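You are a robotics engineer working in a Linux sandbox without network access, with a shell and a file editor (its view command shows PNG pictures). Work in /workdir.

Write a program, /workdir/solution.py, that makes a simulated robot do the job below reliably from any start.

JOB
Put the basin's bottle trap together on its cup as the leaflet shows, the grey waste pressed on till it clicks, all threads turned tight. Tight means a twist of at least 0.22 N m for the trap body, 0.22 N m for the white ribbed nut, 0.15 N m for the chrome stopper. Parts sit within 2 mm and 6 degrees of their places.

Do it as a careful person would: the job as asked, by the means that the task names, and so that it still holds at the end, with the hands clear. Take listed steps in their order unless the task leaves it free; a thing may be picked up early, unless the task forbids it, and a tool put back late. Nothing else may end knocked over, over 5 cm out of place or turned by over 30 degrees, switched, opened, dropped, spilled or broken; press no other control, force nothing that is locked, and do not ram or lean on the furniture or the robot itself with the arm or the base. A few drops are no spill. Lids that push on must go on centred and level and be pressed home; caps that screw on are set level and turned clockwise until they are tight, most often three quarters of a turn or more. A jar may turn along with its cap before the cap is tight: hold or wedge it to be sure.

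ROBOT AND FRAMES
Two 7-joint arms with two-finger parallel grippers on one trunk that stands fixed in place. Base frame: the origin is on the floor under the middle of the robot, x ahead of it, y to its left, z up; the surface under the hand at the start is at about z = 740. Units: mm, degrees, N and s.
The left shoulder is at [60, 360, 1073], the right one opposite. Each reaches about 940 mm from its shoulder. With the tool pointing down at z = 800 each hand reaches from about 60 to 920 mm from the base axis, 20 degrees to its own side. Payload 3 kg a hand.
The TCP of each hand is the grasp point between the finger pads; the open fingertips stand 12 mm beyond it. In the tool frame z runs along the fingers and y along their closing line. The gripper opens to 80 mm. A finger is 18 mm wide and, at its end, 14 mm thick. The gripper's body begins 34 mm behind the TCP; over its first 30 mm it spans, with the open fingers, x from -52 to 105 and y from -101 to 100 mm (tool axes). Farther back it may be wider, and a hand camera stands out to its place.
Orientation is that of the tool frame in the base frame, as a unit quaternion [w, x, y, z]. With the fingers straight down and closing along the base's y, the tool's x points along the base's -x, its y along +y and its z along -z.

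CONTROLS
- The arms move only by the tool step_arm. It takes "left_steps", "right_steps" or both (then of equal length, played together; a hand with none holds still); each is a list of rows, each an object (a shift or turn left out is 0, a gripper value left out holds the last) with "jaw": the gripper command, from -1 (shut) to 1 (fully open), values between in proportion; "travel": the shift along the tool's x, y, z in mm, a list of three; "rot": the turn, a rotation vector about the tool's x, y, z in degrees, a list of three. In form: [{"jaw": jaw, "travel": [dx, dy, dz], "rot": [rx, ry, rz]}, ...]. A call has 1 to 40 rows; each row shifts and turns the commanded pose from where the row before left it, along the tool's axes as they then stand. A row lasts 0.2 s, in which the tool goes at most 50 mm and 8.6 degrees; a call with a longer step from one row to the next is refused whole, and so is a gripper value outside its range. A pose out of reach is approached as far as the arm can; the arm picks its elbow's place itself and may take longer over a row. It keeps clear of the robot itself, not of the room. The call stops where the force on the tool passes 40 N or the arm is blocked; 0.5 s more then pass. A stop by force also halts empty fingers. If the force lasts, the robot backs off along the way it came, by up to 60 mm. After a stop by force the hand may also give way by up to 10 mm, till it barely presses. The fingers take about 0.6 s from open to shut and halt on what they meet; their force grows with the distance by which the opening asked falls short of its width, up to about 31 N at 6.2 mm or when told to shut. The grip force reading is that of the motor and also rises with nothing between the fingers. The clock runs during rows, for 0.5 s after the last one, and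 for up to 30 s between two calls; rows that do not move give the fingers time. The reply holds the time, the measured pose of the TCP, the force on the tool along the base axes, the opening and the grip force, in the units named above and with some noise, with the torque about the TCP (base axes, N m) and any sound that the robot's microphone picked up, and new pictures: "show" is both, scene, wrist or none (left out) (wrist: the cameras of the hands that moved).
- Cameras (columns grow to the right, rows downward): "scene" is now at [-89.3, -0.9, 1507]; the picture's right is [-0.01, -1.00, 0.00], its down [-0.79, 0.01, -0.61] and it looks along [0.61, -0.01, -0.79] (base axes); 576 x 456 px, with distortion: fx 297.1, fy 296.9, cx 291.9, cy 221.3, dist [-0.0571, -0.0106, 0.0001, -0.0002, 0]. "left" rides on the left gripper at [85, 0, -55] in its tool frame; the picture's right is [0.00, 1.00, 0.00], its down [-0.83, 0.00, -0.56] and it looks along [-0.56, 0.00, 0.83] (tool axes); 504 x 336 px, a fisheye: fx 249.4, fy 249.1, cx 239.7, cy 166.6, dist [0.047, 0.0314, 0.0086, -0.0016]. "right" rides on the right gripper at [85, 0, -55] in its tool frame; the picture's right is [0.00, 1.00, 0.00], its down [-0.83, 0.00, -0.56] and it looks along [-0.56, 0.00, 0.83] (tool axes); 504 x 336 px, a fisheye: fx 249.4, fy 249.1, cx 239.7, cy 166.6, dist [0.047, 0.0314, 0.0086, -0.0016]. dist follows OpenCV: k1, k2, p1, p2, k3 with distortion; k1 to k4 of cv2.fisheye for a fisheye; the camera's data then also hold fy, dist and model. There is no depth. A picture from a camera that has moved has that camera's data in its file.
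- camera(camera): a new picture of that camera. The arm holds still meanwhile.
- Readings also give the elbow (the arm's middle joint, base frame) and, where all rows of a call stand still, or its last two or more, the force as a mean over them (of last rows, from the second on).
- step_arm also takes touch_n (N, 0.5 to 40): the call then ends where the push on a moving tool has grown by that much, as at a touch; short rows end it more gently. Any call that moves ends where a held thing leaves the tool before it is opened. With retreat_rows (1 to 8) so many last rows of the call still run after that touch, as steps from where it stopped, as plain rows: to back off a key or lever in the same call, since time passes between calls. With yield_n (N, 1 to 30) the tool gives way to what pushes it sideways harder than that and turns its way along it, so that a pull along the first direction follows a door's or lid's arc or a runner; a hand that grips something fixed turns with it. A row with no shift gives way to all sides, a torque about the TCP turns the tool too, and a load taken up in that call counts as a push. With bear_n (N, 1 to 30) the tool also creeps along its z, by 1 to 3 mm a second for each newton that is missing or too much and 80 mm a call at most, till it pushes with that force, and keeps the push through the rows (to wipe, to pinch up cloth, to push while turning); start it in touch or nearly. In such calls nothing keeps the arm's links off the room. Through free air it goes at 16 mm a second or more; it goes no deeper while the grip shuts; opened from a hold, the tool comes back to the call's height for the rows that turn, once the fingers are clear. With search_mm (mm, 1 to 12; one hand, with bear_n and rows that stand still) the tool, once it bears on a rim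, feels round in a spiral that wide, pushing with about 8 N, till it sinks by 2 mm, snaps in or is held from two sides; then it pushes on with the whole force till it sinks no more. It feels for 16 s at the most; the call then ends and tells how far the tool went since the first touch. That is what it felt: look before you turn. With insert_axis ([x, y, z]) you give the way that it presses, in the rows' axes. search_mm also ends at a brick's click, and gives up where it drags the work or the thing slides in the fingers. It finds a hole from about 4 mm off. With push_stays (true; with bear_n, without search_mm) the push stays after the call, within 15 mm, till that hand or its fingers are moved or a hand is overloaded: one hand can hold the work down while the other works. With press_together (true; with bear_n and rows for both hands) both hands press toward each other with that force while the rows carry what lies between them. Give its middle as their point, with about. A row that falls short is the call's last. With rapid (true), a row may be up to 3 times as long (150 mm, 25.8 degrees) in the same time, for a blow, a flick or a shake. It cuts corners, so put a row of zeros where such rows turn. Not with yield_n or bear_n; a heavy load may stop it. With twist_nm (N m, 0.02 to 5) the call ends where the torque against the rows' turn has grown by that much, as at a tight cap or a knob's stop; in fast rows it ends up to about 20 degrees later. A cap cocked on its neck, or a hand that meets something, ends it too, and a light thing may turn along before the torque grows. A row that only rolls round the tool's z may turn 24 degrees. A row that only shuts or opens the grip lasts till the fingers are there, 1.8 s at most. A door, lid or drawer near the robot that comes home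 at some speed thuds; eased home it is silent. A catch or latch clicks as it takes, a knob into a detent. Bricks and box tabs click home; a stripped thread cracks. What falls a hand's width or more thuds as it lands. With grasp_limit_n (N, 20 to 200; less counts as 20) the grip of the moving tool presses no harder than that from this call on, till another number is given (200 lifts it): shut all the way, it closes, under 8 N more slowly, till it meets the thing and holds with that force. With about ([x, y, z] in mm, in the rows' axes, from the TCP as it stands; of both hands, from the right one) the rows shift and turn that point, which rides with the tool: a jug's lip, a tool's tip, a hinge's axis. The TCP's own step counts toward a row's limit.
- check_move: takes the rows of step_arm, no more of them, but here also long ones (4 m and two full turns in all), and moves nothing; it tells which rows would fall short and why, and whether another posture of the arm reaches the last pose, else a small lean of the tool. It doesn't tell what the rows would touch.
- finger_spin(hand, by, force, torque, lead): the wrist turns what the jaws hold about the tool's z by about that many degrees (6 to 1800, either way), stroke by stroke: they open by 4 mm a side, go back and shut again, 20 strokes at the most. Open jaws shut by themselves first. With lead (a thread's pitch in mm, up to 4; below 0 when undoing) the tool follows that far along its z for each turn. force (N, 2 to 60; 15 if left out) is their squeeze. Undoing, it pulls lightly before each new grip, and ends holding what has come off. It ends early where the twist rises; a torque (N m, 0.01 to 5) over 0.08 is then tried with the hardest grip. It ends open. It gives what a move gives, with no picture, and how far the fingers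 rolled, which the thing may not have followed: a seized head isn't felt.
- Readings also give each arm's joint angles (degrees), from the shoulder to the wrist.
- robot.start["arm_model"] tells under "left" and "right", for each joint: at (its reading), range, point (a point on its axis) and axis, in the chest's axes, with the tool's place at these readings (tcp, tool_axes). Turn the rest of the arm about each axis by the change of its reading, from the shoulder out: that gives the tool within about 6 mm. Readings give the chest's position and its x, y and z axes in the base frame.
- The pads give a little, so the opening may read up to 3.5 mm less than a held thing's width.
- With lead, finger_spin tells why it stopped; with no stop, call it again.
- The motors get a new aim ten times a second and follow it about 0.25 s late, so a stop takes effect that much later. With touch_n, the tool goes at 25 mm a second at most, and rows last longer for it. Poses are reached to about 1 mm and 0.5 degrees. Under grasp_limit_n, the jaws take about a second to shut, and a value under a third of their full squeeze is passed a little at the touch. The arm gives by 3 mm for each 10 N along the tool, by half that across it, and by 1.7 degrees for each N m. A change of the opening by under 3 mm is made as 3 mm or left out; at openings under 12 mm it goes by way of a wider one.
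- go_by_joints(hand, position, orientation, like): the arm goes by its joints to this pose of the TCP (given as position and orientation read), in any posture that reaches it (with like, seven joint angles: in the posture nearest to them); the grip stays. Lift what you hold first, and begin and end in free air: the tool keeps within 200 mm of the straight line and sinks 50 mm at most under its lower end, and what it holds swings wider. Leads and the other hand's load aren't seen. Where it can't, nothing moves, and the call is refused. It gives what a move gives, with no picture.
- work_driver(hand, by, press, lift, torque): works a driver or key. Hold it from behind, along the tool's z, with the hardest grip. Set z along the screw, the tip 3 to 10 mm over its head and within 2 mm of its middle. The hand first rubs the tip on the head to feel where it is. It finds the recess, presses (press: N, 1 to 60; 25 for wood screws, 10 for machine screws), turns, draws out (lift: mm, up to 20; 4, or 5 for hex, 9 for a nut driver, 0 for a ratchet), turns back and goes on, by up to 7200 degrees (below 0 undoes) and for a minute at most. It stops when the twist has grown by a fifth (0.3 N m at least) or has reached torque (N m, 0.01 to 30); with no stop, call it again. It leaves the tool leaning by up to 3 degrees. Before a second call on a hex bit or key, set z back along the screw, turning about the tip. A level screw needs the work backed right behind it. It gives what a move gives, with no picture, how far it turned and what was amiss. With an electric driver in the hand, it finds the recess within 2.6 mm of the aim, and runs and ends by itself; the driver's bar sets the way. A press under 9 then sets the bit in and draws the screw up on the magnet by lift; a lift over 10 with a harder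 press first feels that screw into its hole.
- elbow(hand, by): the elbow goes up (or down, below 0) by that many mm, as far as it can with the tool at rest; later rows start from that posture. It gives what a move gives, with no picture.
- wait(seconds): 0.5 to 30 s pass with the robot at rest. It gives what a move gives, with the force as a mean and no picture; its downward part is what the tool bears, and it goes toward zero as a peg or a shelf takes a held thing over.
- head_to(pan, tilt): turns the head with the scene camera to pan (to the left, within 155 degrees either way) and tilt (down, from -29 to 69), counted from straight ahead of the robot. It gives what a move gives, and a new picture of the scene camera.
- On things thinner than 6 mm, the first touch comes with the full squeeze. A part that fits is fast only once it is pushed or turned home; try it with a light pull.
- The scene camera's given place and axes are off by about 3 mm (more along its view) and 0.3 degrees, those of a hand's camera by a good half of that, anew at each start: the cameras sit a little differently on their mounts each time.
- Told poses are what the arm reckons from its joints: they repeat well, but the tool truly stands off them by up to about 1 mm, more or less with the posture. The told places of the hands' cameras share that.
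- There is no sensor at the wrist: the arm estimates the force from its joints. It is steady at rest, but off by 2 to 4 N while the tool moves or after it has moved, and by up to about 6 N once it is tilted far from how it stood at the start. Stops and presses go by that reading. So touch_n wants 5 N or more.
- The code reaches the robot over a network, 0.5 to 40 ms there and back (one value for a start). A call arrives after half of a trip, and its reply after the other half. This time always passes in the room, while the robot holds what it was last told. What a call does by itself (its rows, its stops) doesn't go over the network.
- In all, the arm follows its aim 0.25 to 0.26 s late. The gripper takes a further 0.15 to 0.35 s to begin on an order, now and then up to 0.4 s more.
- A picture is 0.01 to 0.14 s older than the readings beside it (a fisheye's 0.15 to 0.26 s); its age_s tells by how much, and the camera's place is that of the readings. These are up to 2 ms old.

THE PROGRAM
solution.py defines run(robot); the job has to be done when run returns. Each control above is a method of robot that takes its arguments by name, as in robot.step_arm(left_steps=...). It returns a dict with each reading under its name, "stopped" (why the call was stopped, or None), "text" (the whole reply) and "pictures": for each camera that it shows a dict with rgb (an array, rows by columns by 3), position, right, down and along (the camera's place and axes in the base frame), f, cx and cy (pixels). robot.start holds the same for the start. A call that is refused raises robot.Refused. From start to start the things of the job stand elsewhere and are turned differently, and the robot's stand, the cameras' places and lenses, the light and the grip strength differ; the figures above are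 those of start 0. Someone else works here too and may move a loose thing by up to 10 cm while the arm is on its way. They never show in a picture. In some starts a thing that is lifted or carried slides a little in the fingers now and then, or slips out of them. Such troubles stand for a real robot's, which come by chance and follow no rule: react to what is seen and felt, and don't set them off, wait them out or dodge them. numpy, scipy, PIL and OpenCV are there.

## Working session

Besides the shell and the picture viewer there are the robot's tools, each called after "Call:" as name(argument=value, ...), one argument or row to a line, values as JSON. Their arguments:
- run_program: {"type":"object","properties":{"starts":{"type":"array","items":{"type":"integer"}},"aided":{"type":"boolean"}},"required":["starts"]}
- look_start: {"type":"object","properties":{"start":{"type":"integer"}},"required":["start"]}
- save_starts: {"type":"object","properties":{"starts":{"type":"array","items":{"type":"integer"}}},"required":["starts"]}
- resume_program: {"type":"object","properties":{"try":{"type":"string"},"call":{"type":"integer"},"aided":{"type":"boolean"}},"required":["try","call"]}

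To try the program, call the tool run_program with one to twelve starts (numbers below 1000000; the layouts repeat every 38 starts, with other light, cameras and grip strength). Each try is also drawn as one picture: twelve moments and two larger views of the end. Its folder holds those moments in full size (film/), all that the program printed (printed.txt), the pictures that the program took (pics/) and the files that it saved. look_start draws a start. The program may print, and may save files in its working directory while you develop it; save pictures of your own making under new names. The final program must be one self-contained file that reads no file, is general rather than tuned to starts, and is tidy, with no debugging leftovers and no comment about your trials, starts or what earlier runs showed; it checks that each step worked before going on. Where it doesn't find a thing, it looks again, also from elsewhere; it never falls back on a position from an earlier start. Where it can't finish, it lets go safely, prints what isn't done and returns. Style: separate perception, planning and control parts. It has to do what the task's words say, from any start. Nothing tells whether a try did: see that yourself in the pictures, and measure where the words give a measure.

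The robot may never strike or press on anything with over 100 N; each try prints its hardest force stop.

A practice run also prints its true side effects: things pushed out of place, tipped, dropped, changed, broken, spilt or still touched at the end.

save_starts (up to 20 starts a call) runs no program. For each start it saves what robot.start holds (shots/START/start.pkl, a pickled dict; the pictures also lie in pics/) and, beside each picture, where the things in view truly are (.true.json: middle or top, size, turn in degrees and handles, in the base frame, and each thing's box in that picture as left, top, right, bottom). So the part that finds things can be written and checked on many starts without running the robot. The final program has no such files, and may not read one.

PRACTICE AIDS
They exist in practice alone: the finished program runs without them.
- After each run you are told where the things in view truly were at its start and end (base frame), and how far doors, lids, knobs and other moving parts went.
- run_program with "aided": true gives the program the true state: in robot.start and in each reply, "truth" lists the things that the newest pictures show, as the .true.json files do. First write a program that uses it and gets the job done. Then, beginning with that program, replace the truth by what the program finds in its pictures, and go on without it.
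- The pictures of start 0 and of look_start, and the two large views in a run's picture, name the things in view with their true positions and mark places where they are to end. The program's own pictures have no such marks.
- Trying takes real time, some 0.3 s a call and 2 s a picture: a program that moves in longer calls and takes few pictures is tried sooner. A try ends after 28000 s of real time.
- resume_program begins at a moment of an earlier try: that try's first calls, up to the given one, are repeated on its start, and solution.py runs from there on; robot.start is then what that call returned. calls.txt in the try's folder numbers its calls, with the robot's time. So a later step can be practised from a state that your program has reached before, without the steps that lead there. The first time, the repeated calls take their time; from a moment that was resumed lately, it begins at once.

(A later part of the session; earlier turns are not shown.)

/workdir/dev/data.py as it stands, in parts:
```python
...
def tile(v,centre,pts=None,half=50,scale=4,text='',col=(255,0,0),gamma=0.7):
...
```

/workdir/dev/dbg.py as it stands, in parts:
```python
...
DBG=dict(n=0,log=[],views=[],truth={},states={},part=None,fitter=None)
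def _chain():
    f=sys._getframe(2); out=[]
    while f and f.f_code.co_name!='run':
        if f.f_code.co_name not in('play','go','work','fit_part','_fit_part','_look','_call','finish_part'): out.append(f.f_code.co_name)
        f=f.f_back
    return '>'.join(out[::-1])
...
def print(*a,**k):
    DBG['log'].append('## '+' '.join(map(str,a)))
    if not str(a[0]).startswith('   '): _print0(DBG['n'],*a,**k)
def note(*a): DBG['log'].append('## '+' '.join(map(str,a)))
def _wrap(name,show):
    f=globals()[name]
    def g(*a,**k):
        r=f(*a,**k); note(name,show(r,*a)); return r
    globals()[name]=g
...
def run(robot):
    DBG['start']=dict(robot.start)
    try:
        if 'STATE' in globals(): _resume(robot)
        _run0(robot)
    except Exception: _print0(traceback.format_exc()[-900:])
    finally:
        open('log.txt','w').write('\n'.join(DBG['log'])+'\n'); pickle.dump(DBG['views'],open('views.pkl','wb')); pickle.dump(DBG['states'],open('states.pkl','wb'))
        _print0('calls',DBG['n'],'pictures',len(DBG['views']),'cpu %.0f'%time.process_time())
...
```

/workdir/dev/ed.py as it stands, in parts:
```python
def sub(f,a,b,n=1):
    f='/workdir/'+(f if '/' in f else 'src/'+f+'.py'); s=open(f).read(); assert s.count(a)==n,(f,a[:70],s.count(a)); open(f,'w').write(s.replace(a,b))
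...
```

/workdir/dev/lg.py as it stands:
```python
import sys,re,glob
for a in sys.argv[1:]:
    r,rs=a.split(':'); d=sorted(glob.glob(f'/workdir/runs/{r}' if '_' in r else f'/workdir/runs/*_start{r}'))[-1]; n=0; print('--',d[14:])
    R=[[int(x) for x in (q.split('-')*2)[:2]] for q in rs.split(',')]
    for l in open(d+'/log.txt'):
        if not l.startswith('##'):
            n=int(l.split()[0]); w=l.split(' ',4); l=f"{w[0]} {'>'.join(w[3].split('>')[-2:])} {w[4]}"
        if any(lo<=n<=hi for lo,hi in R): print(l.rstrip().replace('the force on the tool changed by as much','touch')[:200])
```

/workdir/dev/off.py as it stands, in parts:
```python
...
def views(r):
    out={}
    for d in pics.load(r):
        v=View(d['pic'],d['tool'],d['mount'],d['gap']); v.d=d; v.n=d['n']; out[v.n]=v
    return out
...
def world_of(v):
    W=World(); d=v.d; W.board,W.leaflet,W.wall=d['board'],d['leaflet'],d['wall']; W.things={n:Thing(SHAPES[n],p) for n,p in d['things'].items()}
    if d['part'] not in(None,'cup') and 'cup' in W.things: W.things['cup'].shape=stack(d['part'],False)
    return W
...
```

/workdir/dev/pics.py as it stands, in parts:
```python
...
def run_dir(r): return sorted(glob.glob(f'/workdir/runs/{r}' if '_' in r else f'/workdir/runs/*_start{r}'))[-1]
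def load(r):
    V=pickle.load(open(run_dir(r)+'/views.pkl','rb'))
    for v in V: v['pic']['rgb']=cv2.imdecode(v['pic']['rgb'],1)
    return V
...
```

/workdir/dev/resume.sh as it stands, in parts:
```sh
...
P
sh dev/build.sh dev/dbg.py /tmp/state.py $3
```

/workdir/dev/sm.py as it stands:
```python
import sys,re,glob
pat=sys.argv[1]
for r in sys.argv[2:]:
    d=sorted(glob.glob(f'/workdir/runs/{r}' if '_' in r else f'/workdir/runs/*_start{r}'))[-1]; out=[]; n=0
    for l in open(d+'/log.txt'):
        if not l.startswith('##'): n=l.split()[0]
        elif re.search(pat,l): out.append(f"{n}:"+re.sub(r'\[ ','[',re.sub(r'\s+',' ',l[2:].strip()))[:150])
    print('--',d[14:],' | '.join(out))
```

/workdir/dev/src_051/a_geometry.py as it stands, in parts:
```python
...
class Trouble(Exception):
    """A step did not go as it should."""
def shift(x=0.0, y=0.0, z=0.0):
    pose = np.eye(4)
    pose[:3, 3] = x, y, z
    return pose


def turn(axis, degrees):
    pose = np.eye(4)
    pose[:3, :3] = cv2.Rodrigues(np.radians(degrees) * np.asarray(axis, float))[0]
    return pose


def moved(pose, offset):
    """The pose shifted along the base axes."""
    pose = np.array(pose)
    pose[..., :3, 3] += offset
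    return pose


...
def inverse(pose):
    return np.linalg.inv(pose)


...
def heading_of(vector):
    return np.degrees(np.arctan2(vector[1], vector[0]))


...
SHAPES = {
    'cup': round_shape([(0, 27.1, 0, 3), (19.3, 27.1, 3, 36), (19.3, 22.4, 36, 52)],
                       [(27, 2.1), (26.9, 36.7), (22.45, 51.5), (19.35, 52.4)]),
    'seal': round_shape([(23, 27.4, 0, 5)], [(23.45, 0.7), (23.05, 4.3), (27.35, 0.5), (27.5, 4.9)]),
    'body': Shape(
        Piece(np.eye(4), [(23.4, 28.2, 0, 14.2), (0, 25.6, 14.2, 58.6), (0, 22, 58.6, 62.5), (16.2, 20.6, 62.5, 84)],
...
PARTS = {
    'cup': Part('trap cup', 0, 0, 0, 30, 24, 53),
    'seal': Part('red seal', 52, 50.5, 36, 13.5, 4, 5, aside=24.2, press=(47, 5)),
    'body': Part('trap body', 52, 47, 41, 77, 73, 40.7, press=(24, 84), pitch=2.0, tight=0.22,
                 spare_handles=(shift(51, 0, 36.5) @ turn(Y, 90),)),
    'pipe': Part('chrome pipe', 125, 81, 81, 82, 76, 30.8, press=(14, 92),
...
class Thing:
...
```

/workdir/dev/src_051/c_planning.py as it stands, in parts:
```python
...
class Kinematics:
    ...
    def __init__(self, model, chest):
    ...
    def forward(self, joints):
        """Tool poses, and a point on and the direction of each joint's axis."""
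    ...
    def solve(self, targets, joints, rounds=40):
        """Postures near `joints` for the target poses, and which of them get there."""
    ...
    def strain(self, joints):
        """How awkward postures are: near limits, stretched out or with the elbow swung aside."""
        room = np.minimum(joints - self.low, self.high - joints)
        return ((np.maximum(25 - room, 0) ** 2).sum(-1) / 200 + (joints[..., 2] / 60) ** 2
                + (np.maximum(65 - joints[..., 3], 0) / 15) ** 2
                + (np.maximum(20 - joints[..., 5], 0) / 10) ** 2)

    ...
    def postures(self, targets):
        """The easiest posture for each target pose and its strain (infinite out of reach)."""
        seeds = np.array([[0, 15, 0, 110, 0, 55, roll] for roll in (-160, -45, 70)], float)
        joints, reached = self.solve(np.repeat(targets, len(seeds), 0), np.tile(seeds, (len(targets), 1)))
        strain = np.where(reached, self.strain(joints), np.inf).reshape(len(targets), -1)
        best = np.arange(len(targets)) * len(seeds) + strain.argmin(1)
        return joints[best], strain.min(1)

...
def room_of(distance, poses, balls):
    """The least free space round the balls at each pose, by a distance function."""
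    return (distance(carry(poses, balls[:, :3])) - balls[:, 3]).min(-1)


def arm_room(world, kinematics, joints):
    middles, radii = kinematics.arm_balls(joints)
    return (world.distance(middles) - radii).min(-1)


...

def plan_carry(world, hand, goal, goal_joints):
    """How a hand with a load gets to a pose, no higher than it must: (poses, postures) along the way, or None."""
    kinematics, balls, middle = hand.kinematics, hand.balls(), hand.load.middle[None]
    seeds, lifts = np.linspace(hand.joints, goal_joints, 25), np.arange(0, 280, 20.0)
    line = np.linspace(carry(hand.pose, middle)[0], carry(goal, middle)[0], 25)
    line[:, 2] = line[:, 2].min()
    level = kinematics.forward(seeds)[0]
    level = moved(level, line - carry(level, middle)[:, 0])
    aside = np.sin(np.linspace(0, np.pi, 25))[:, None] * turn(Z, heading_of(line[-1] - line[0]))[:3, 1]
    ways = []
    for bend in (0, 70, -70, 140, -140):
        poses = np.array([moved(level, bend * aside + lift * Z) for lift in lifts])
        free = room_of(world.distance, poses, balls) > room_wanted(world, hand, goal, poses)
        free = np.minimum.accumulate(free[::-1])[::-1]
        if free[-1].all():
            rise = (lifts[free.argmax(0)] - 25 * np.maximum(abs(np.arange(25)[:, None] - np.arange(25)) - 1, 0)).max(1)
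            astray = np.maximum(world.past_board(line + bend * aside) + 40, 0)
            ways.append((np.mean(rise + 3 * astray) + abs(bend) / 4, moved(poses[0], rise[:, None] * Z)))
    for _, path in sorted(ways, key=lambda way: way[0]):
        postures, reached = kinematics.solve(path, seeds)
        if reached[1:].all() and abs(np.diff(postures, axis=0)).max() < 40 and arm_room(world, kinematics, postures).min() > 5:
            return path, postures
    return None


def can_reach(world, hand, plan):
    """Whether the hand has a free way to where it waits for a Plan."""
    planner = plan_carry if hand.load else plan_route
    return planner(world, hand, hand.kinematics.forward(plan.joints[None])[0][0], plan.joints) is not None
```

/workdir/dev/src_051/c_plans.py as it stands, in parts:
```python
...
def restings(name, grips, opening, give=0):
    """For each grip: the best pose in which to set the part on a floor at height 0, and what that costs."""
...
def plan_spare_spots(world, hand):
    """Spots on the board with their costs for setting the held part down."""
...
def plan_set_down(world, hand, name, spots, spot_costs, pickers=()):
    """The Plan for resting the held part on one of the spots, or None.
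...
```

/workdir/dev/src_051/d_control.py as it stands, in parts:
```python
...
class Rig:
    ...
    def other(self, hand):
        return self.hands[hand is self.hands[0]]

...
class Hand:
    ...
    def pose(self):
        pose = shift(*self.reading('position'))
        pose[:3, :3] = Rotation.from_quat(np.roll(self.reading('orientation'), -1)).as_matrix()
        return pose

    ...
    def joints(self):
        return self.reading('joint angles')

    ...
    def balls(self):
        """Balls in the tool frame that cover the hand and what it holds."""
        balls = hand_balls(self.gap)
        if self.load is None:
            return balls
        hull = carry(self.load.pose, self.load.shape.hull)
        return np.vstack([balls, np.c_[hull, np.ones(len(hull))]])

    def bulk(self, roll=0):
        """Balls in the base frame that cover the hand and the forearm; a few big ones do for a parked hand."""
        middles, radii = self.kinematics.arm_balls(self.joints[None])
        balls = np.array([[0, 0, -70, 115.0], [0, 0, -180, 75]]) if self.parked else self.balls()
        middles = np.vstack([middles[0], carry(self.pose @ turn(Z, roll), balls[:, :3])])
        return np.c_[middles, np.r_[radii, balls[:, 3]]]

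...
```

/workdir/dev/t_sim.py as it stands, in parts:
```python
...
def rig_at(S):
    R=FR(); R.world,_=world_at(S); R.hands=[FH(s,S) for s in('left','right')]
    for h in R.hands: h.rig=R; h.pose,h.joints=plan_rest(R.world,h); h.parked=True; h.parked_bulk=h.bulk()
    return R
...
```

```bash
cd /workdir && export OMP_NUM_THREADS=1 OPENBLAS_NUM_THREADS=1 && cat dev/t_pick.py | head -30 && PYTHONPATH=dev python - <<'E'
from ed import sub
sub('dev/dbg.py',"def _wrap(name,show):","""def _snap(rig):
    W=rig.world
    return dict(n=DBG['n'],part=DBG['part'],board=W.board,leaflet=W.leaflet,wall=W.wall,rails=[r.pose for r in W.rails],things={n:t.pose.copy() for n,t in W.things.items()},
        trap_height=W.things['cup'].shape.height if 'cup' in W.things else 0,idle=W.idle_arm,
        hands=[dict(pose=h.pose,joints=h.joints,gap=h.gap,load=h.load and h.load.pose,parked=h.parked,pinch=h.gripped is not None and h.gripped is not PARTS.get(DBG['part'])) for h in rig.hands],
        start={k:v for k,v in DBG['start'].items() if k in('arm_model','chest position','chest axes')})
DBG['troubles']=[]
def _trouble(self,*a):
    Exception.__init__(self,*a)
    if DBG['fitter']: DBG['troubles'].append({**_snap(DBG['fitter'].rig),'text':a[0],'chain':_chain()})
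Trouble.__init__=_trouble
def _wrap(name,show):""")
sub('dev/dbg.py',"pickle.dump(DBG['states'],open('states.pkl','wb'))","pickle.dump(DBG['states'],open('states.pkl','wb')); pickle.dump(DBG['troubles'],open('troubles.pkl','wb'))")
E
cat > dev/t_rep.py <<'E'
import sys; sys.argv=sys.argv[:1]
exec(open('/workdir/dev/t_sim.py').read())
def from_view(r,n,q4,q7):
    V=views(r); v=V[n]; A=pickle.load(open(pics.run_dir(r)+'/states.pkl','rb')); S=A[max(k for k in A if k<=n)]
    R=rig_at(S); W=R.world; W.things=world_of(v).things
    h=R.hands[v.d['side']=='right']; name=v.d['part']
    seeds=np.array([[a,15,b,q4,0,55,q7] for a in(-40,0,40) for b in (-40,-20,0,20,40)],float)
    J,ok=h.kinematics.solve(np.tile(v.d['tool'],(len(seeds),1,1)),seeds,rounds=8); J,ok=h.kinematics.solve(np.tile(v.d['tool'],(len(seeds),1,1)),J,rounds=8)
    h.joints=J[np.argmin(abs(J[:,3]-q4)+abs(J[:,6]-q7)+1e3*~ok)]; h.pose=v.d['tool']; h.parked=False; h.gap=v.d['gap']; print(h.joints)
    if v.d['load'] is not None: h.load=Thing(SHAPES[name],v.d['load']); h.gripped=PARTS[name]
    W.idle_arm=R.other(h).bulk()
    return R,W,h,name
E
cat > /tmp/a.py <<'E'
exec(open('/workdir/dev/t_rep.py').read())
import inspect
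src=open('src/c_planning.py').read(); s=src[src.index('def plan_carry'):src.index('def can_reach')]
s=s.replace("        if free[-1].all():","        if not free[-1].all(): WHY.append('top')\n        if free[-1].all():").replace("        if reached[1:].all() and","        WHY.append((int((~reached).sum()),int(abs(np.diff(postures, axis=0)).max()),int(arm_room(world, kinematics, postures).min())))\n        if reached[1:].all() and")
WHY=[]; exec(s)
for a in(('051_start23',311,99,-88),('051_start26',517,148,-130)):
    R,W,h,name=from_view(*a); WHY.clear()
    grip=inverse(h.load.pose); print(restings(name,grip[None],h.gripped.opening,give=10)[1],restings(name,grip[None],h.gripped.opening)[1])
    p=plan_set_down(W,h,name,*plan_spare_spots(W,h),R.hands); print(p and p.cost,WHY[:12])
E
python /tmp/a.py
```

```text
exec(open('/workdir/dev/off.py').read())
import pickle
class H:
    def __init__(s,side,S):
        chest=shift(*S['start']['chest position']); chest[:3,:3]=np.array(S['start']['chest axes']).T
        s.side=side; s.kinematics=Kinematics(S['start']['arm_model'][side],chest); s.load=None; s.gap=80
    balls=Hand.balls
def world_at(S):
    W=World(); W.board,W.leaflet,W.wall=S['board'],S['leaflet'],S['wall']; W.rails=[Thing(RAILS,p) for p in S['rails']]
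    W.things={n:Thing(SHAPES[n],p) for n,p in S['things'].items()}
    if S['part']!='cup': W.things['cup'].shape=built(S['part'],False)
    hands=[H(s,S) for s in('left','right')]
    for h in hands: h.pose,h.joints=plan_rest(W,h)
    return W,hands
if __name__=='__main__':
    rng=np.random.default_rng(int(sys.argv[1])); tot={}
    for r in sys.argv[2:]:
        A=pickle.load(open(pics.run_dir(r)+'/states.pkl','rb')); seen=set()
        for S in A.values():
            name=S['part']
            if name in seen or name not in S['things']: continue
            seen.add(name); W,hands=world_at(S); a=W.things.pop(name).middle; b=W.things['cup'].middle if name!='cup' else a
            k=0
            while k<4:
                p=a+(b-a)*rng.uniform()**2+rng.normal(0,45,3)
                tilts=[t for t in REST_TILTS[name]]; t=rng.choice(tilts); rests=[q for q in rest_poses(name) if abs(tilt_of(q)-t)<1]; pose=moved(rests[rng.integers(len(rests))],[p[0],p[1],0])
                hull=carry(pose,SHAPES[name].hull); pose=moved(pose,(W.floor_at(hull)-hull[:,2]).max()*Z); hull=carry(pose,SHAPES[name].hull)
                if min(W.things_distance(hull).min()+10*(W.leaflet_distance(hull).min()<0),min(x.distance(hull).min() for x in W.rails))<1 or hull[:,0].min()<330: continue
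                k+=1; T=Thing(SHAPES[name],pose); W2=W.but_with(name,T)
                plans=[first_in_reach(W2,h,pick_plans(W2,h,name)) or first_in_reach(W2,h,pinch_plans(W2,h,name)) for h in hands]; ok=[p is not None and can_reach(W2,h,p) for h,p in zip(hands,plans)]
[ 71.45  43.02  -7.87  98.81 -41.76  26.99 -88.88]
[0.] [0.]
None ['top', 'top', 'top', 'top', 'top', 'top', 'top', 'top', 'top', 'top', 'top', 'top']
[  -5.09   12.31    6.55  148.35   44.47   23.84 -129.29]
[27.87] [27.87]
None ['top', 'top', 'top', 'top', 'top', 'top', 'top', 'top', 'top', 'top', 'top', 'top']
```

```bash
cd /workdir && export OMP_NUM_THREADS=1 OPENBLAS_NUM_THREADS=1 && cat > /tmp/a.py <<'E'
exec(open('/workdir/dev/t_rep.py').read())
for a in(('051_start23',311,99,-88),('051_start26',517,148,-130)):
    R,W,h,name=from_view(*a); print('wall',W.wall,'rest',R.other(h).pose[:3,3])
    P=np.array([moved(h.pose,z*Z) for z in (0,100,200,260)])
    W2=copy.copy(W); W2.idle_arm=None
    print(room_of(W.distance,P,h.balls()),room_of(W2.distance,P,h.balls()),room_of(W.wall_distance,P,h.balls()),arm_room(W,h.kinematics,h.joints[None]))
E
python /tmp/a.py
```

```text
[ 71.45  43.02  -7.87  98.81 -41.76  26.99 -88.88]
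wall 540.0 rest [ 380. -460. 1150.]
[43.25 84.75 39.63  7.23] [ 43.25 108.89 151.25 196.73] [248.72 248.72 248.72 248.72] [140.12]
[  -5.09   12.31    6.55  148.35   44.47   23.84 -129.29]
wall 550.0 rest [ 380.  520. 1150.]
[21.84 21.84 21.84 21.84] [21.84 21.84 21.84 21.84] [21.84 21.84 21.84 21.84] [41.71]
```

```bash
cd /workdir && python dev/lg.py 26:143-150 4:425-431 11:133-143 1:109-115 5:261-265 | cut -c1-190
```

```text
-- 051_start26
143 travel>convey l [651.2 -85.1 865.5] F[0.1 0.4 -1.2] Tz0.04 g40.4/29 q90/-79
144 convey>take_posture l [650.9 -85.6 864.4] F[0.7 0.3 -0.1] Tz-0.03 g40.4/29 q90/-93
145 travel>convey l [609.3 -85.4 867.6] F[-0.4 1.0 -2.4] Tz0.16 g40.4/29 q105/-94
146 travel>convey l [527.0 -93.1 868.4] F[-2.2 0.6 -2.1] Tz0.11 g40.4/29 q115/-120
## REFUSED go_by_joints was refused: it found no way there; nothing moved
## While fitting the trap body: go_by_joints was refused: it found no way there; nothing moved.
148 rise>move l [528.6 -91.6 922.3] F[-1.7 1.5 -1.3] Tz0.06 g40.4/29 q119/-108
149 travel>convey l [530.4 -92.6 882.3] F[-1.1 1.2 -1.4] Tz0.24 g40.4/29 q116/-109
150 convey>take_posture l [529.7 -92.8 883.1] F[-1.5 1.9 -1.6] Tz0.01 g40.4/29 q115/-115
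-- 051_start4
425 swing>take_posture l [69.0 619.5 1034.3] F[0.4 -0.1 0.0] Tz-0.09 g79.9/0 q155/10
## REFUSED go_by_joints was refused: it found no way there; nothing moved
##    refused
427 swing>take_posture l [379.8 520.7 1150.4] F[0.5 1.6 1.2] Tz-0.05 g79.9/0 q142/-26
428 swing>take_posture l [68.8 620.4 1034.5] F[1.5 1.4 0.2] Tz-0.1 g79.9/0 q155/10
## REFUSED go_by_joints was refused: it found no way there; nothing moved
## While fitting the white ribbed nut: go_by_joints was refused: it found no way there; nothing moved.
430 press>feel r [575.3 115.2 891.4] F[0.4 1.0 2.0] Tz0.04 g49.6/29 q90/-114 STOP touch
431 let_go>set_gap r [575.3 115.2 891.4] F[0.6 1.1 1.3] Tz0.04 g65.6/0 q90/-114
-- 051_start11
133 look_at>look l [562.9 186.8 882.6] F[-1.4 0.2 0.0] Tz0.04 g36.8/0 q132/-81 |seal [564, 181] z[797, 802] t0 y-63 |cup [564, 180] z[750, 802] t0 y-108
134 swing>take_posture l [566.5 181.1 882.4] F[0.6 0.4 -0.8] Tz0.12 g36.8/0 q125/-162
135 look_at>look l [566.5 181.2 882.4] F[0.5 0.5 -0.7] Tz0.12 g36.8/0 q125/-162 |seal [564, 181] z[797, 802] t0 y-63 |cup [564, 180] z[750, 802] t0 y-108
## find_trap 0.64 at[563.8 180.9] d[ 1.6 -1.1] yaw 78
##    inspect seal 1.16 [ 0.4  0.1 10.5] 0.5
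136 come_over>set_gap l [566.5 181.2 882.4] F[0.5 0.5 -0.7] Tz0.13 g46.8/0 q125/-162
137 swing>take_posture l [563.6 180.6 871.9] F[-0.8 -0.6 -0.8] Tz0.06 g46.8/0 q131/-102
138 swing>move l [564.1 180.8 832.0] F[-0.4 1.6 0.3] Tz0.13 g46.8/0 q130/-102
139 align>move l [565.8 186.1 826.7] F[-0.3 -0.1 -1.3] Tz0.21 g46.8/0 q130/-103
140 come_over>align l [563.7 181.2 817.1] F[1.1 1.6 -0.4] Tz0.17 g46.8/0 q130/-102
##    aligned 0 [-0.09  0.35] [0. 0.]
141 press>feel l [564.6 180.3 803.1] F[1.4 1.5 0.7] Tz0.05 g46.8/0 q130/-102 STOP the force on the tool passed its limit a
##    press seal 47 0.1
142 press_down>move l [563.7 180.7 826.1] F[0.1 0.7 -2.0] Tz0.04 g46.8/0 q130/-102
143 swing>take_posture l [566.4 184.4 879.5] F[2.4 -0.3 -0.3] Tz-0.01 g46.8/0 q129/-110
-- 051_start1
109 align>move l [665.4 -3.9 829.8] F[0.3 -1.7 -0.9] Tz0.02 g36.9/0 q88/-52
110 come_over>align l [662.7 -8.2 819.7] F[1.4 -2.0 0.6] Tz0.25 g36.9/0 q88/-52
111 align>move l [665.3 -4.1 829.1] F[0.0 -1.8 -2.1] Tz0.01 g36.9/0 q88/-52
112 come_over>align l [663.1 -8.8 819.6] F[1.5 -1.8 1.5] Tz0.26 g36.9/0 q88/-52
##    aligned 3 [-0.14 -0.36] [0.2 0.4]
113 press>feel l [665.4 -10.5 814.3] F[-1.4 -0.6 5.1] Tz0.21 g36.9/0 q87/-52 STOP the force on the tool passed its limit a
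##    press seal 37 11.3
114 press_down>move l [663.0 -7.8 827.5] F[-0.6 -1.9 0.9] Tz0.09 g36.9/0 q88/-52
115 swing>take_posture l [664.0 -2.9 882.6] F[0.2 -2.2 0.1] Tz0.04 g36.9/0 q92/-65
-- 051_start5
261 come_over>align r [612.2 -133.1 938.1] F[-0.7 0.5 1.5] Tz-0.09 g14.5/0 q116/-95
262 align>move r [610.7 -129.3 948.0] F[0.6 -1.1 -0.1] Tz-0.08 g14.5/0 q116/-94
263 come_over>align r [612.6 -133.9 938.3] F[-0.8 0.4 0.7] Tz-0.15 g14.5/0 q116/-95
##    aligned 1 [ 0.29 -0.24] [ 0.1 -0.6]
264 press>feel r [615.7 -133.3 935.9] F[-0.5 0.9 2.6] Tz-0.17 g14.5/0 q115/-95 STOP the force on the tool passed its limit a
##    press pipe 14 0.9
265 press_down>move r [611.5 -134.5 946.9] F[0.9 -0.6 -0.2] Tz-0.1 g14.5/0 q116/-95
```

```bash
cd /workdir && python dev/sm.py "While|BEGIN|hold|find_trap|press|inspect|landed" 11 | cut -c1-5200
```

```text
-- 051_start11 21:BEGIN cup cpu 22 | 33:While fitting the trap cup: the left hand was stopped: stopped in row 6 (left hand): the held thing left the tool; the commanded pose is now the measu | 35:BEGIN cup cpu 25 | 63:find_trap 0.75 at[563.1 180.3] d[0.2 0.5] yaw -174 | 63:BEGIN seal cpu 31 | 75:While fitting the red seal: the right hand was stopped: stopped in row 4 (right hand): the held thing left the tool; the commanded pose is now the mea | 77:BEGIN seal cpu 33 | 117:landed seal -0.6 [-0.3 0.1] | 124:find_trap 0.64 at[562.2 181.9] d[-0.4 0.9] yaw 3 | 124:inspect seal 1.22 [-0.2 0.1 14.4] 0.3 | 130:press seal 37 10.7 | 135:find_trap 0.64 at[563.8 180.9] d[1.6 -1.1] yaw 78 | 135:inspect seal 1.16 [0.4 0.1 10.5] 0.5 | 141:press seal 47 0.1 | 146:find_trap 0.66 at[564.6 181.5] d[0.8 0.7] yaw 51 | 146:inspect seal 0.73 [-0. 0. -0.3] 0.0 | 146:BEGIN body cpu 40 | 165:While fitting the trap body: the left hand was stopped: stopped in row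 1 (left hand): the held thing left the tool; the commanded pose is now the meas | 167:BEGIN body cpu 51 | 193:While fitting the trap body: the left hand was stopped: stopped in row 5 (left hand): the held thing left the tool; the commanded pose is now the meas | 195:BEGIN body cpu 63 | 250:landed body 1.5 [1.1 1. ] | 258:find_trap 0.10 at[580.3 161.7] d[15.7 -19.1] yaw 15 | 262:find_trap 0.65 at[644.3 192.3] d[79.7 11.5] yaw 144 | 266:find_trap 0.67 at[644.4 192.6] d[0. 0.3] yaw 138 | 266:inspect body 0.72 [0.1 -0.2 5.8] 0.1 | 319:find_trap 0.62 at[646. 196.2] d[0.7 -1.6] yaw -126 | 319:inspect body 0.77 [-0.5 -0.1 -0. ] 0.4 | 326:hold -20 100 2.9 [1. -3. 118.] [-0.4 0.91 -0.12] | 353:find_trap 0.62 at[646.3 196. ] d[0.2 -0.2] yaw -132 | 353:inspect body 0.73 [-0.6 -0.1 -0.4] 0.2 | 353:BEGIN pipe cpu 95 | 364:While fitting the chrome pipe: the right hand cannot get over the trap. | 375:BEGIN pipe cpu 102 | 411:landed pipe -0.8 [0.5 -0. ] | 417:find_trap 0.56 at[645.4 197.5] d[-0.1 0.5] yaw -129 | 417:inspect pipe 0.7 [-0.9 0. -0.9] 0.8 | 422:press pipe 14 -0.1 | 427:find_trap 0.51 at[645.5 196.8] d[0.1 -0.7] yaw -126 | 427:inspect pipe 0.66 [-0.1 -0.4 -1.3] 0.7 | 427:BEGIN washer cpu 108 | 451:landed washer -0.5 [0.2 -0.3] | 453:While fitting the blue washer: the blue washer caught on the rim. | 464:BEGIN washer cpu 114 | 501:landed washer 0.2 [0.5 -0.5] | 511:find_trap 0.57 at[646.9 196.4] d[0.7 -1. ] yaw -132 | 511:inspect washer 0.73 [0.3 0. 1.7] 0.0 | 522:press washer 34.5 -0.3 | 530:find_trap 0.64 at[647.3 196.1] d[0.4 -0.3] yaw -132 | 530:inspect washer 0.84 [0.1 0.1 0.4] 0.0 | 530:BEGIN nut cpu 120 | 543:While fitting the white ribbed nut: the right hand cannot get over the trap. | 554:BEGIN nut cpu 126 | 592:landed nut -0.6 [0.1 0.7] | 600:find_trap 0.50 at[645.3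 196.3] d[-1.4 0.7] yaw -138 | 600:inspect nut 0.54 [-0.1 0.4 3.3] 0.4 | 636:find_trap 0.49 at[649.2 196.7] d[0.4 0.4] yaw -33 | 636:inspect nut 0.51 [0.6 -0.1 -1.7] 1.0 | 642:hold -93 45 2.3 [-3. -1. 95.] [0.97 0.21 -0.12] | 669:find_trap 0.53 at[649.2 196.3] d[0.2 0. ] yaw -36 | 669:inspect nut 0.54 [-0.1 0.1 -1.3] 1.2 | 669:BEGIN waste cpu 136 | 686:While fitting the grey waste: the right hand cannot get over the trap. | 697:BEGIN waste cpu 143 | 732:landed waste -4.1 [0.2 -0.3] | 739:find_trap 0.49 at[650. 196.7] d[0.1 0.1] yaw -36 | 739:inspect waste 0.63 [0.5 -0.4 -0.7] 0.2 | 744:press waste 43 0.2 | 749:find_trap 0.47 at[650.7 196.1] d[0.7 -0.6] yaw -36 | 749:inspect waste 0.67 [0.2 -0.7 -0.8] 0.2 | 749:BEGIN gasket cpu 150 | 786:landed gasket -1.7 [0.4 -0.4] | 793:find_trap 0.58 at[650.1 196.1] d[-0.6 0.4] yaw -36 | 793:inspect gasket 1.04 [0.2 -0.1 -0.4] 0.0 | 798:press gasket 33 0.1 | 803:find_trap 0.53 at[650.7 195.9] d[0.6 -0.2] yaw -36 | 803:inspect gasket 1.02 [0.2 -0.3 -0.5] 0.0 | 803:BEGIN strainer cpu 158 | 831:landed strainer 2.7 [0.3 -0.6] | 837:find_trap 0.53 at[650.8 195.7] d[0.1 0.2] yaw -36 | 837:inspect strainer 0.68 [0.1 -0.3 -0.2] 0.5 | 846:press strainer 24 -0.1 | 851:find_trap 0.49 at[651.3 195.3] d[0.5 -0.3] yaw -36 | 851:inspect strainer 0.67 [0.1 -0.3 -0.2] 0.8 | 851:BEGIN stopper cpu 166 | 882:landed stopper -0.8 [0.3 0.5] | 889:find_trap 0.52 at[651.6 196.2] d[-0.1 1.5] yaw -39 | 889:inspect stopper 0.59 [0. 0. 5.6] 0.7 | 947:find_trap 0.49 at[652.8 197.6] d[-0.6 -0.2] yaw 69 | 947:inspect stopper 0.59 [-0. -0.5 -1.1] 0.4 | 953:hold 25 0 0.1 [-1. -3. 167.] [0.36 0.93 -0.12] | 977:find_trap 0.52 at[653. 198.1] d[0.4 0.2] yaw 69 | 977:inspect stopper 0.65 [-0. 0.2 -0.8] 0.8
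```

```bash
cd /workdir && python dev/lg.py 11:243-258 4:420-425 | cut -c1-200; ls runs/051_start11; sed -n '139,143p' runs/051_start11/calls.txt | cut -c1-500
```

```text
-- 051_start11
243 bring_over>align r [596.9 221.2 843.9] F[-1.5 -0.9 0.3] Tz0.0 g40.5/44 q54/-175
244 align>move r [593.5 223.3 853.8] F[-1.5 -0.5 -1.1] Tz0.03 g40.5/44 q55/-174
245 bring_over>align r [596.7 220.1 844.1] F[-1.3 0.5 -0.1] Tz0.07 g40.5/44 q55/-175
246 align>move r [593.7 223.5 854.5] F[-0.9 -0.3 -1.5] Tz-0.06 g40.5/44 q55/-174
247 bring_over>align r [597.5 219.9 843.9] F[-1.0 0.4 0.0] Tz0.09 g40.5/44 q54/-175
248 align>move r [593.6 224.0 853.4] F[-1.1 -0.4 -1.1] Tz0.06 g40.5/44 q54/-174
249 bring_over>align r [597.1 220.2 844.0] F[-1.2 -0.4 0.2] Tz0.2 g40.5/44 q54/-175
##    aligned 3 [ 0.21 -0.15] [-0.2 -0.5]
250 press>feel r [597.9 221.5 838.1] F[0.0 -0.3 0.7] Tz-0.05 g40.5/44 q53/-175 STOP touch
##    landed body 1.5 [1.1 1. ]
251 put_on>stroke r [598.2 220.7 837.2] F[1.6 0.2 2.7] Tz0.09 g40.5/44 q54/76
252 let_go>set_gap r [597.2 220.5 836.5] F[0.5 -0.6 1.2] Tz0.16 g56.7/0 q55/76
253 rise>move r [597.4 220.0 891.6] F[-0.7 -0.5 -1.2] Tz-0.13 g56.7/0 q55/77
254 swing>move r [598.7 220.3 930.9] F[-1.2 -0.1 -1.4] Tz0.02 g56.7/0 q53/77
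255 swing>take_posture r [528.3 200.0 952.3] F[0.1 -1.2 0.6] Tz0.1 g56.7/0 q82/89
256 look_at>look r [528.4 200.1 951.9] F[0.1 -1.4 0.1] Tz0.11 g56.7/0 q82/89 |body [632, 201] z[797, 881] t0 y146 |cup [644, 193] z[750, 802] t0 y-15
257 swing>take_posture r [545.0 145.3 952.3] F[-1.6 1.0 0.0] Tz-0.17 g56.7/0 q105/-19
258 look_at>look r [545.0 145.3 952.0] F[-1.7 1.1 0.0] Tz-0.18 g56.7/0 q105/-19 |body [632, 201] z[797, 881] t0 y146 |cup [644, 193] z[750, 802] t0 y-15
## find_trap 0.10 at[580.3 161.7] d[ 15.7 -19.1] yaw 15
-- 051_start4
420 align>move r [572.1 119.3 948.4] F[0.8 -0.5 0.9] Tz0.01 g66.3/0 q88/-43
421 come_over>align r [575.4 115.2 939.3] F[-0.5 -0.4 1.4] Tz0.02 g66.3/0 q89/-44
##    aligned 0 [-0.07 -0.08] [0. 0.]
422 come_round>feel r [575.6 115.0 891.5] F[0.3 -0.7 0.6] Tz0.1 g66.3/0 q90/-43
##    hold -77 45 1.8 [-3.  2. 70.] [ 0.84 -0.54 -0.  ]
423 tighten r [575.4 115.5 891.6] F[-1.2 0.3 1.0] Tz0.04 g66.3/0 q90/-114
424 grip>set_gap r [575.4 115.3 891.5] F[0.0 0.1 1.0] Tz0.07 g49.6/29 q90/-114
425 swing>take_posture l [69.0 619.5 1034.3] F[0.4 -0.1 0.0] Tz-0.09 g79.9/0 q155/10
## REFUSED go_by_joints was refused: it found no way there; nothing moved
##    refused
calls.txt
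film
film.png
log.txt
pics
printed.txt
solution.py
states.pkl
views.pkl
139 249.9 s step_arm
140 251.4 s step_arm
141 256.2 s step_arm
142 256.9 s step_arm
143 258.1 s go_by_joints
```

```bash
cd /workdir && export OMP_NUM_THREADS=1 OPENBLAS_NUM_THREADS=1 && grep -c "REFUSED" runs/04[5-9]*/log.txt runs/05*/log.txt | grep -v ":0"; grep -h "take_posture" runs/04[5-9]*/log.txt runs/05*/log.txt | grep -o " q[0-9]*/" | tr -d ' q/' | sort -n | tail -n 40 | uniq -c | tr '\n' ' '; echo; grep -h "  hold" runs/048*/log.txt runs/05*/log.txt | sed 's/.*\] \[//' | awk '{print $1}' | sort -n | tr '\n' ' '; cat > /tmp/a.py <<'E'
exec(open('/workdir/dev/t_rep.py').read())
A=pickle.load(open('runs/051_start4/states.pkl','rb')); S=A[max(k for k in A if k<=425)]
R=rig_at(S); h=R.hands[0]; K=h.kinematics; print(K.low,K.high); print(K.points, K.tool[:3,3], K.zero)
for roll in(0,180):
    T=shift(572.5,117.5,820)@turn(Z,heading_of([0.84,-0.54]))@turn(Y,90)@turn(Z,roll)
    J,s=K.postures(T[None]); Jw,ok=K.solve((T@shift(z=-130))[None],J); print(roll,J,s,Jw,ok,K.strain(Jw)); print(K.forward(Jw)[1][0][[3,5]])
    P=np.linspace(h.joints,Jw[0],9); print(K.forward(P)[0][:,:3,3].round()); print(K.forward(P)[1][:,5].round())
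E
python /tmp/a.py
```

```text
runs/051_start26/log.txt:1
runs/051_start4/log.txt:2
      5 154       4 155       8 156       3 157       1 158       2 160       2 161       2 162       1 163       1 164       2 166       1 167       2 168       6 169 
-0.8 -0.8 -0.74 -0.66 -0.62 -0.54 -0.54 -0.53 -0.5 -0.5 -0.49 -0.49 -0.45 -0.45 -0.44 -0.4 -0.4 -0.39 -0.39 -0.36 -0.36 -0.36 -0.31 -0.31 -0.31 -0.26 -0.25 -0.21 -0.21 -0.21 -0.16 -0.1 0. 0.05 0.1 0.1 0.21 0.21 0.21 0.21 0.21 0.26 0.26 0.26 0.31 0.35 0.35 0.36 0.36 0.36 0.36 0.39 0.39 0.4 0.4 0.41 0.44 0.45 0.45 0.45 0.45 0.5 0.53 0.54 0.54 0.54 0.66 0.67 0.77 0.84 0.93 0.95 0.96 0.97 0.97 0.97 0.97 0.97 0.97 0.98 0.98 0.98 0.99 0.99 0.99 0.99 [-164.  -99. -164.   35. -164.  -33. -209.] [164.  99. 164. 174. 164. 179. 119.]
[[  60.21  359.88 1072.8 ]
 [  60.21  359.88 1072.8 ]
 [ -21.39  364.61 1378.  ]
 [  57.41  352.48 1399.3 ]
 [ 423.49  301.47 1266.6 ]
 [ 423.49  301.47 1266.6 ]
 [ 510.79  289.85 1159.7 ]] [ 510.89  289.85 1059.7 ] [  3.32 -14.99   5.25 136.81   1.62  58.08   7.5 ]
0 [[  -6.37   38.7    22.83  139.42  159.     81.15 -191.69]] [inf] [[ -11.09   33.51   17.28  159.28  151.02   95.54 -193.85]] [ True] [1.82]
[[ 300.6   381.94 1292.78]
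 [ 300.41  317.39  905.4 ]]
[[ 380.  520. 1150.]
 [ 404.  439. 1084.]
 [ 418.  359. 1038.]
 [ 429.  288. 1010.]
 [ 443.  233.  989.]
 [ 459.  196.  965.]
 [ 473.  177.  931.]
 [ 477.  175.  881.]
 [ 463.  188.  820.]]
[[ 301.  481. 1357.]
 [ 344.  475. 1298.]
 [ 375.  462. 1234.]
 [ 393.  443. 1169.]
 [ 398.  420. 1105.]
 [ 390.  395. 1045.]
 [ 370.  368.  990.]
 [ 339.  342.  943.]
 [ 300.  317.  905.]]
180 [[-34.32  52.8   44.37 137.46 148.63  71.32 -28.76]] [1.01] [[-54.52  53.1   44.   155.86 133.73  75.11 -35.87]] [ True] [0.77]
[[ 274.35  561.32 1215.05]
 [ 316.93  343.1   891.32]]
[[ 380.  520. 1150.]
 [ 407.  466. 1070.]
 [ 423.  410. 1002.]
 [ 433.  356.  950.]
 [ 442.  308.  911.]
 [ 451.  267.  882.]
 [ 460.  236.  859.]
 [ 465.  210.  838.]
 [ 463.  188.  820.]]
[[ 301.  481. 1357.]
 [ 351.  486. 1287.]
 [ 383.  489. 1209.]
 [ 397.  485. 1130.]
 [ 395.  472. 1057.]
 [ 382.  451.  993.]
 [ 362.  420.  942.]
 [ 339.  383.  908.]
 [ 317.  343.  891.]]
```

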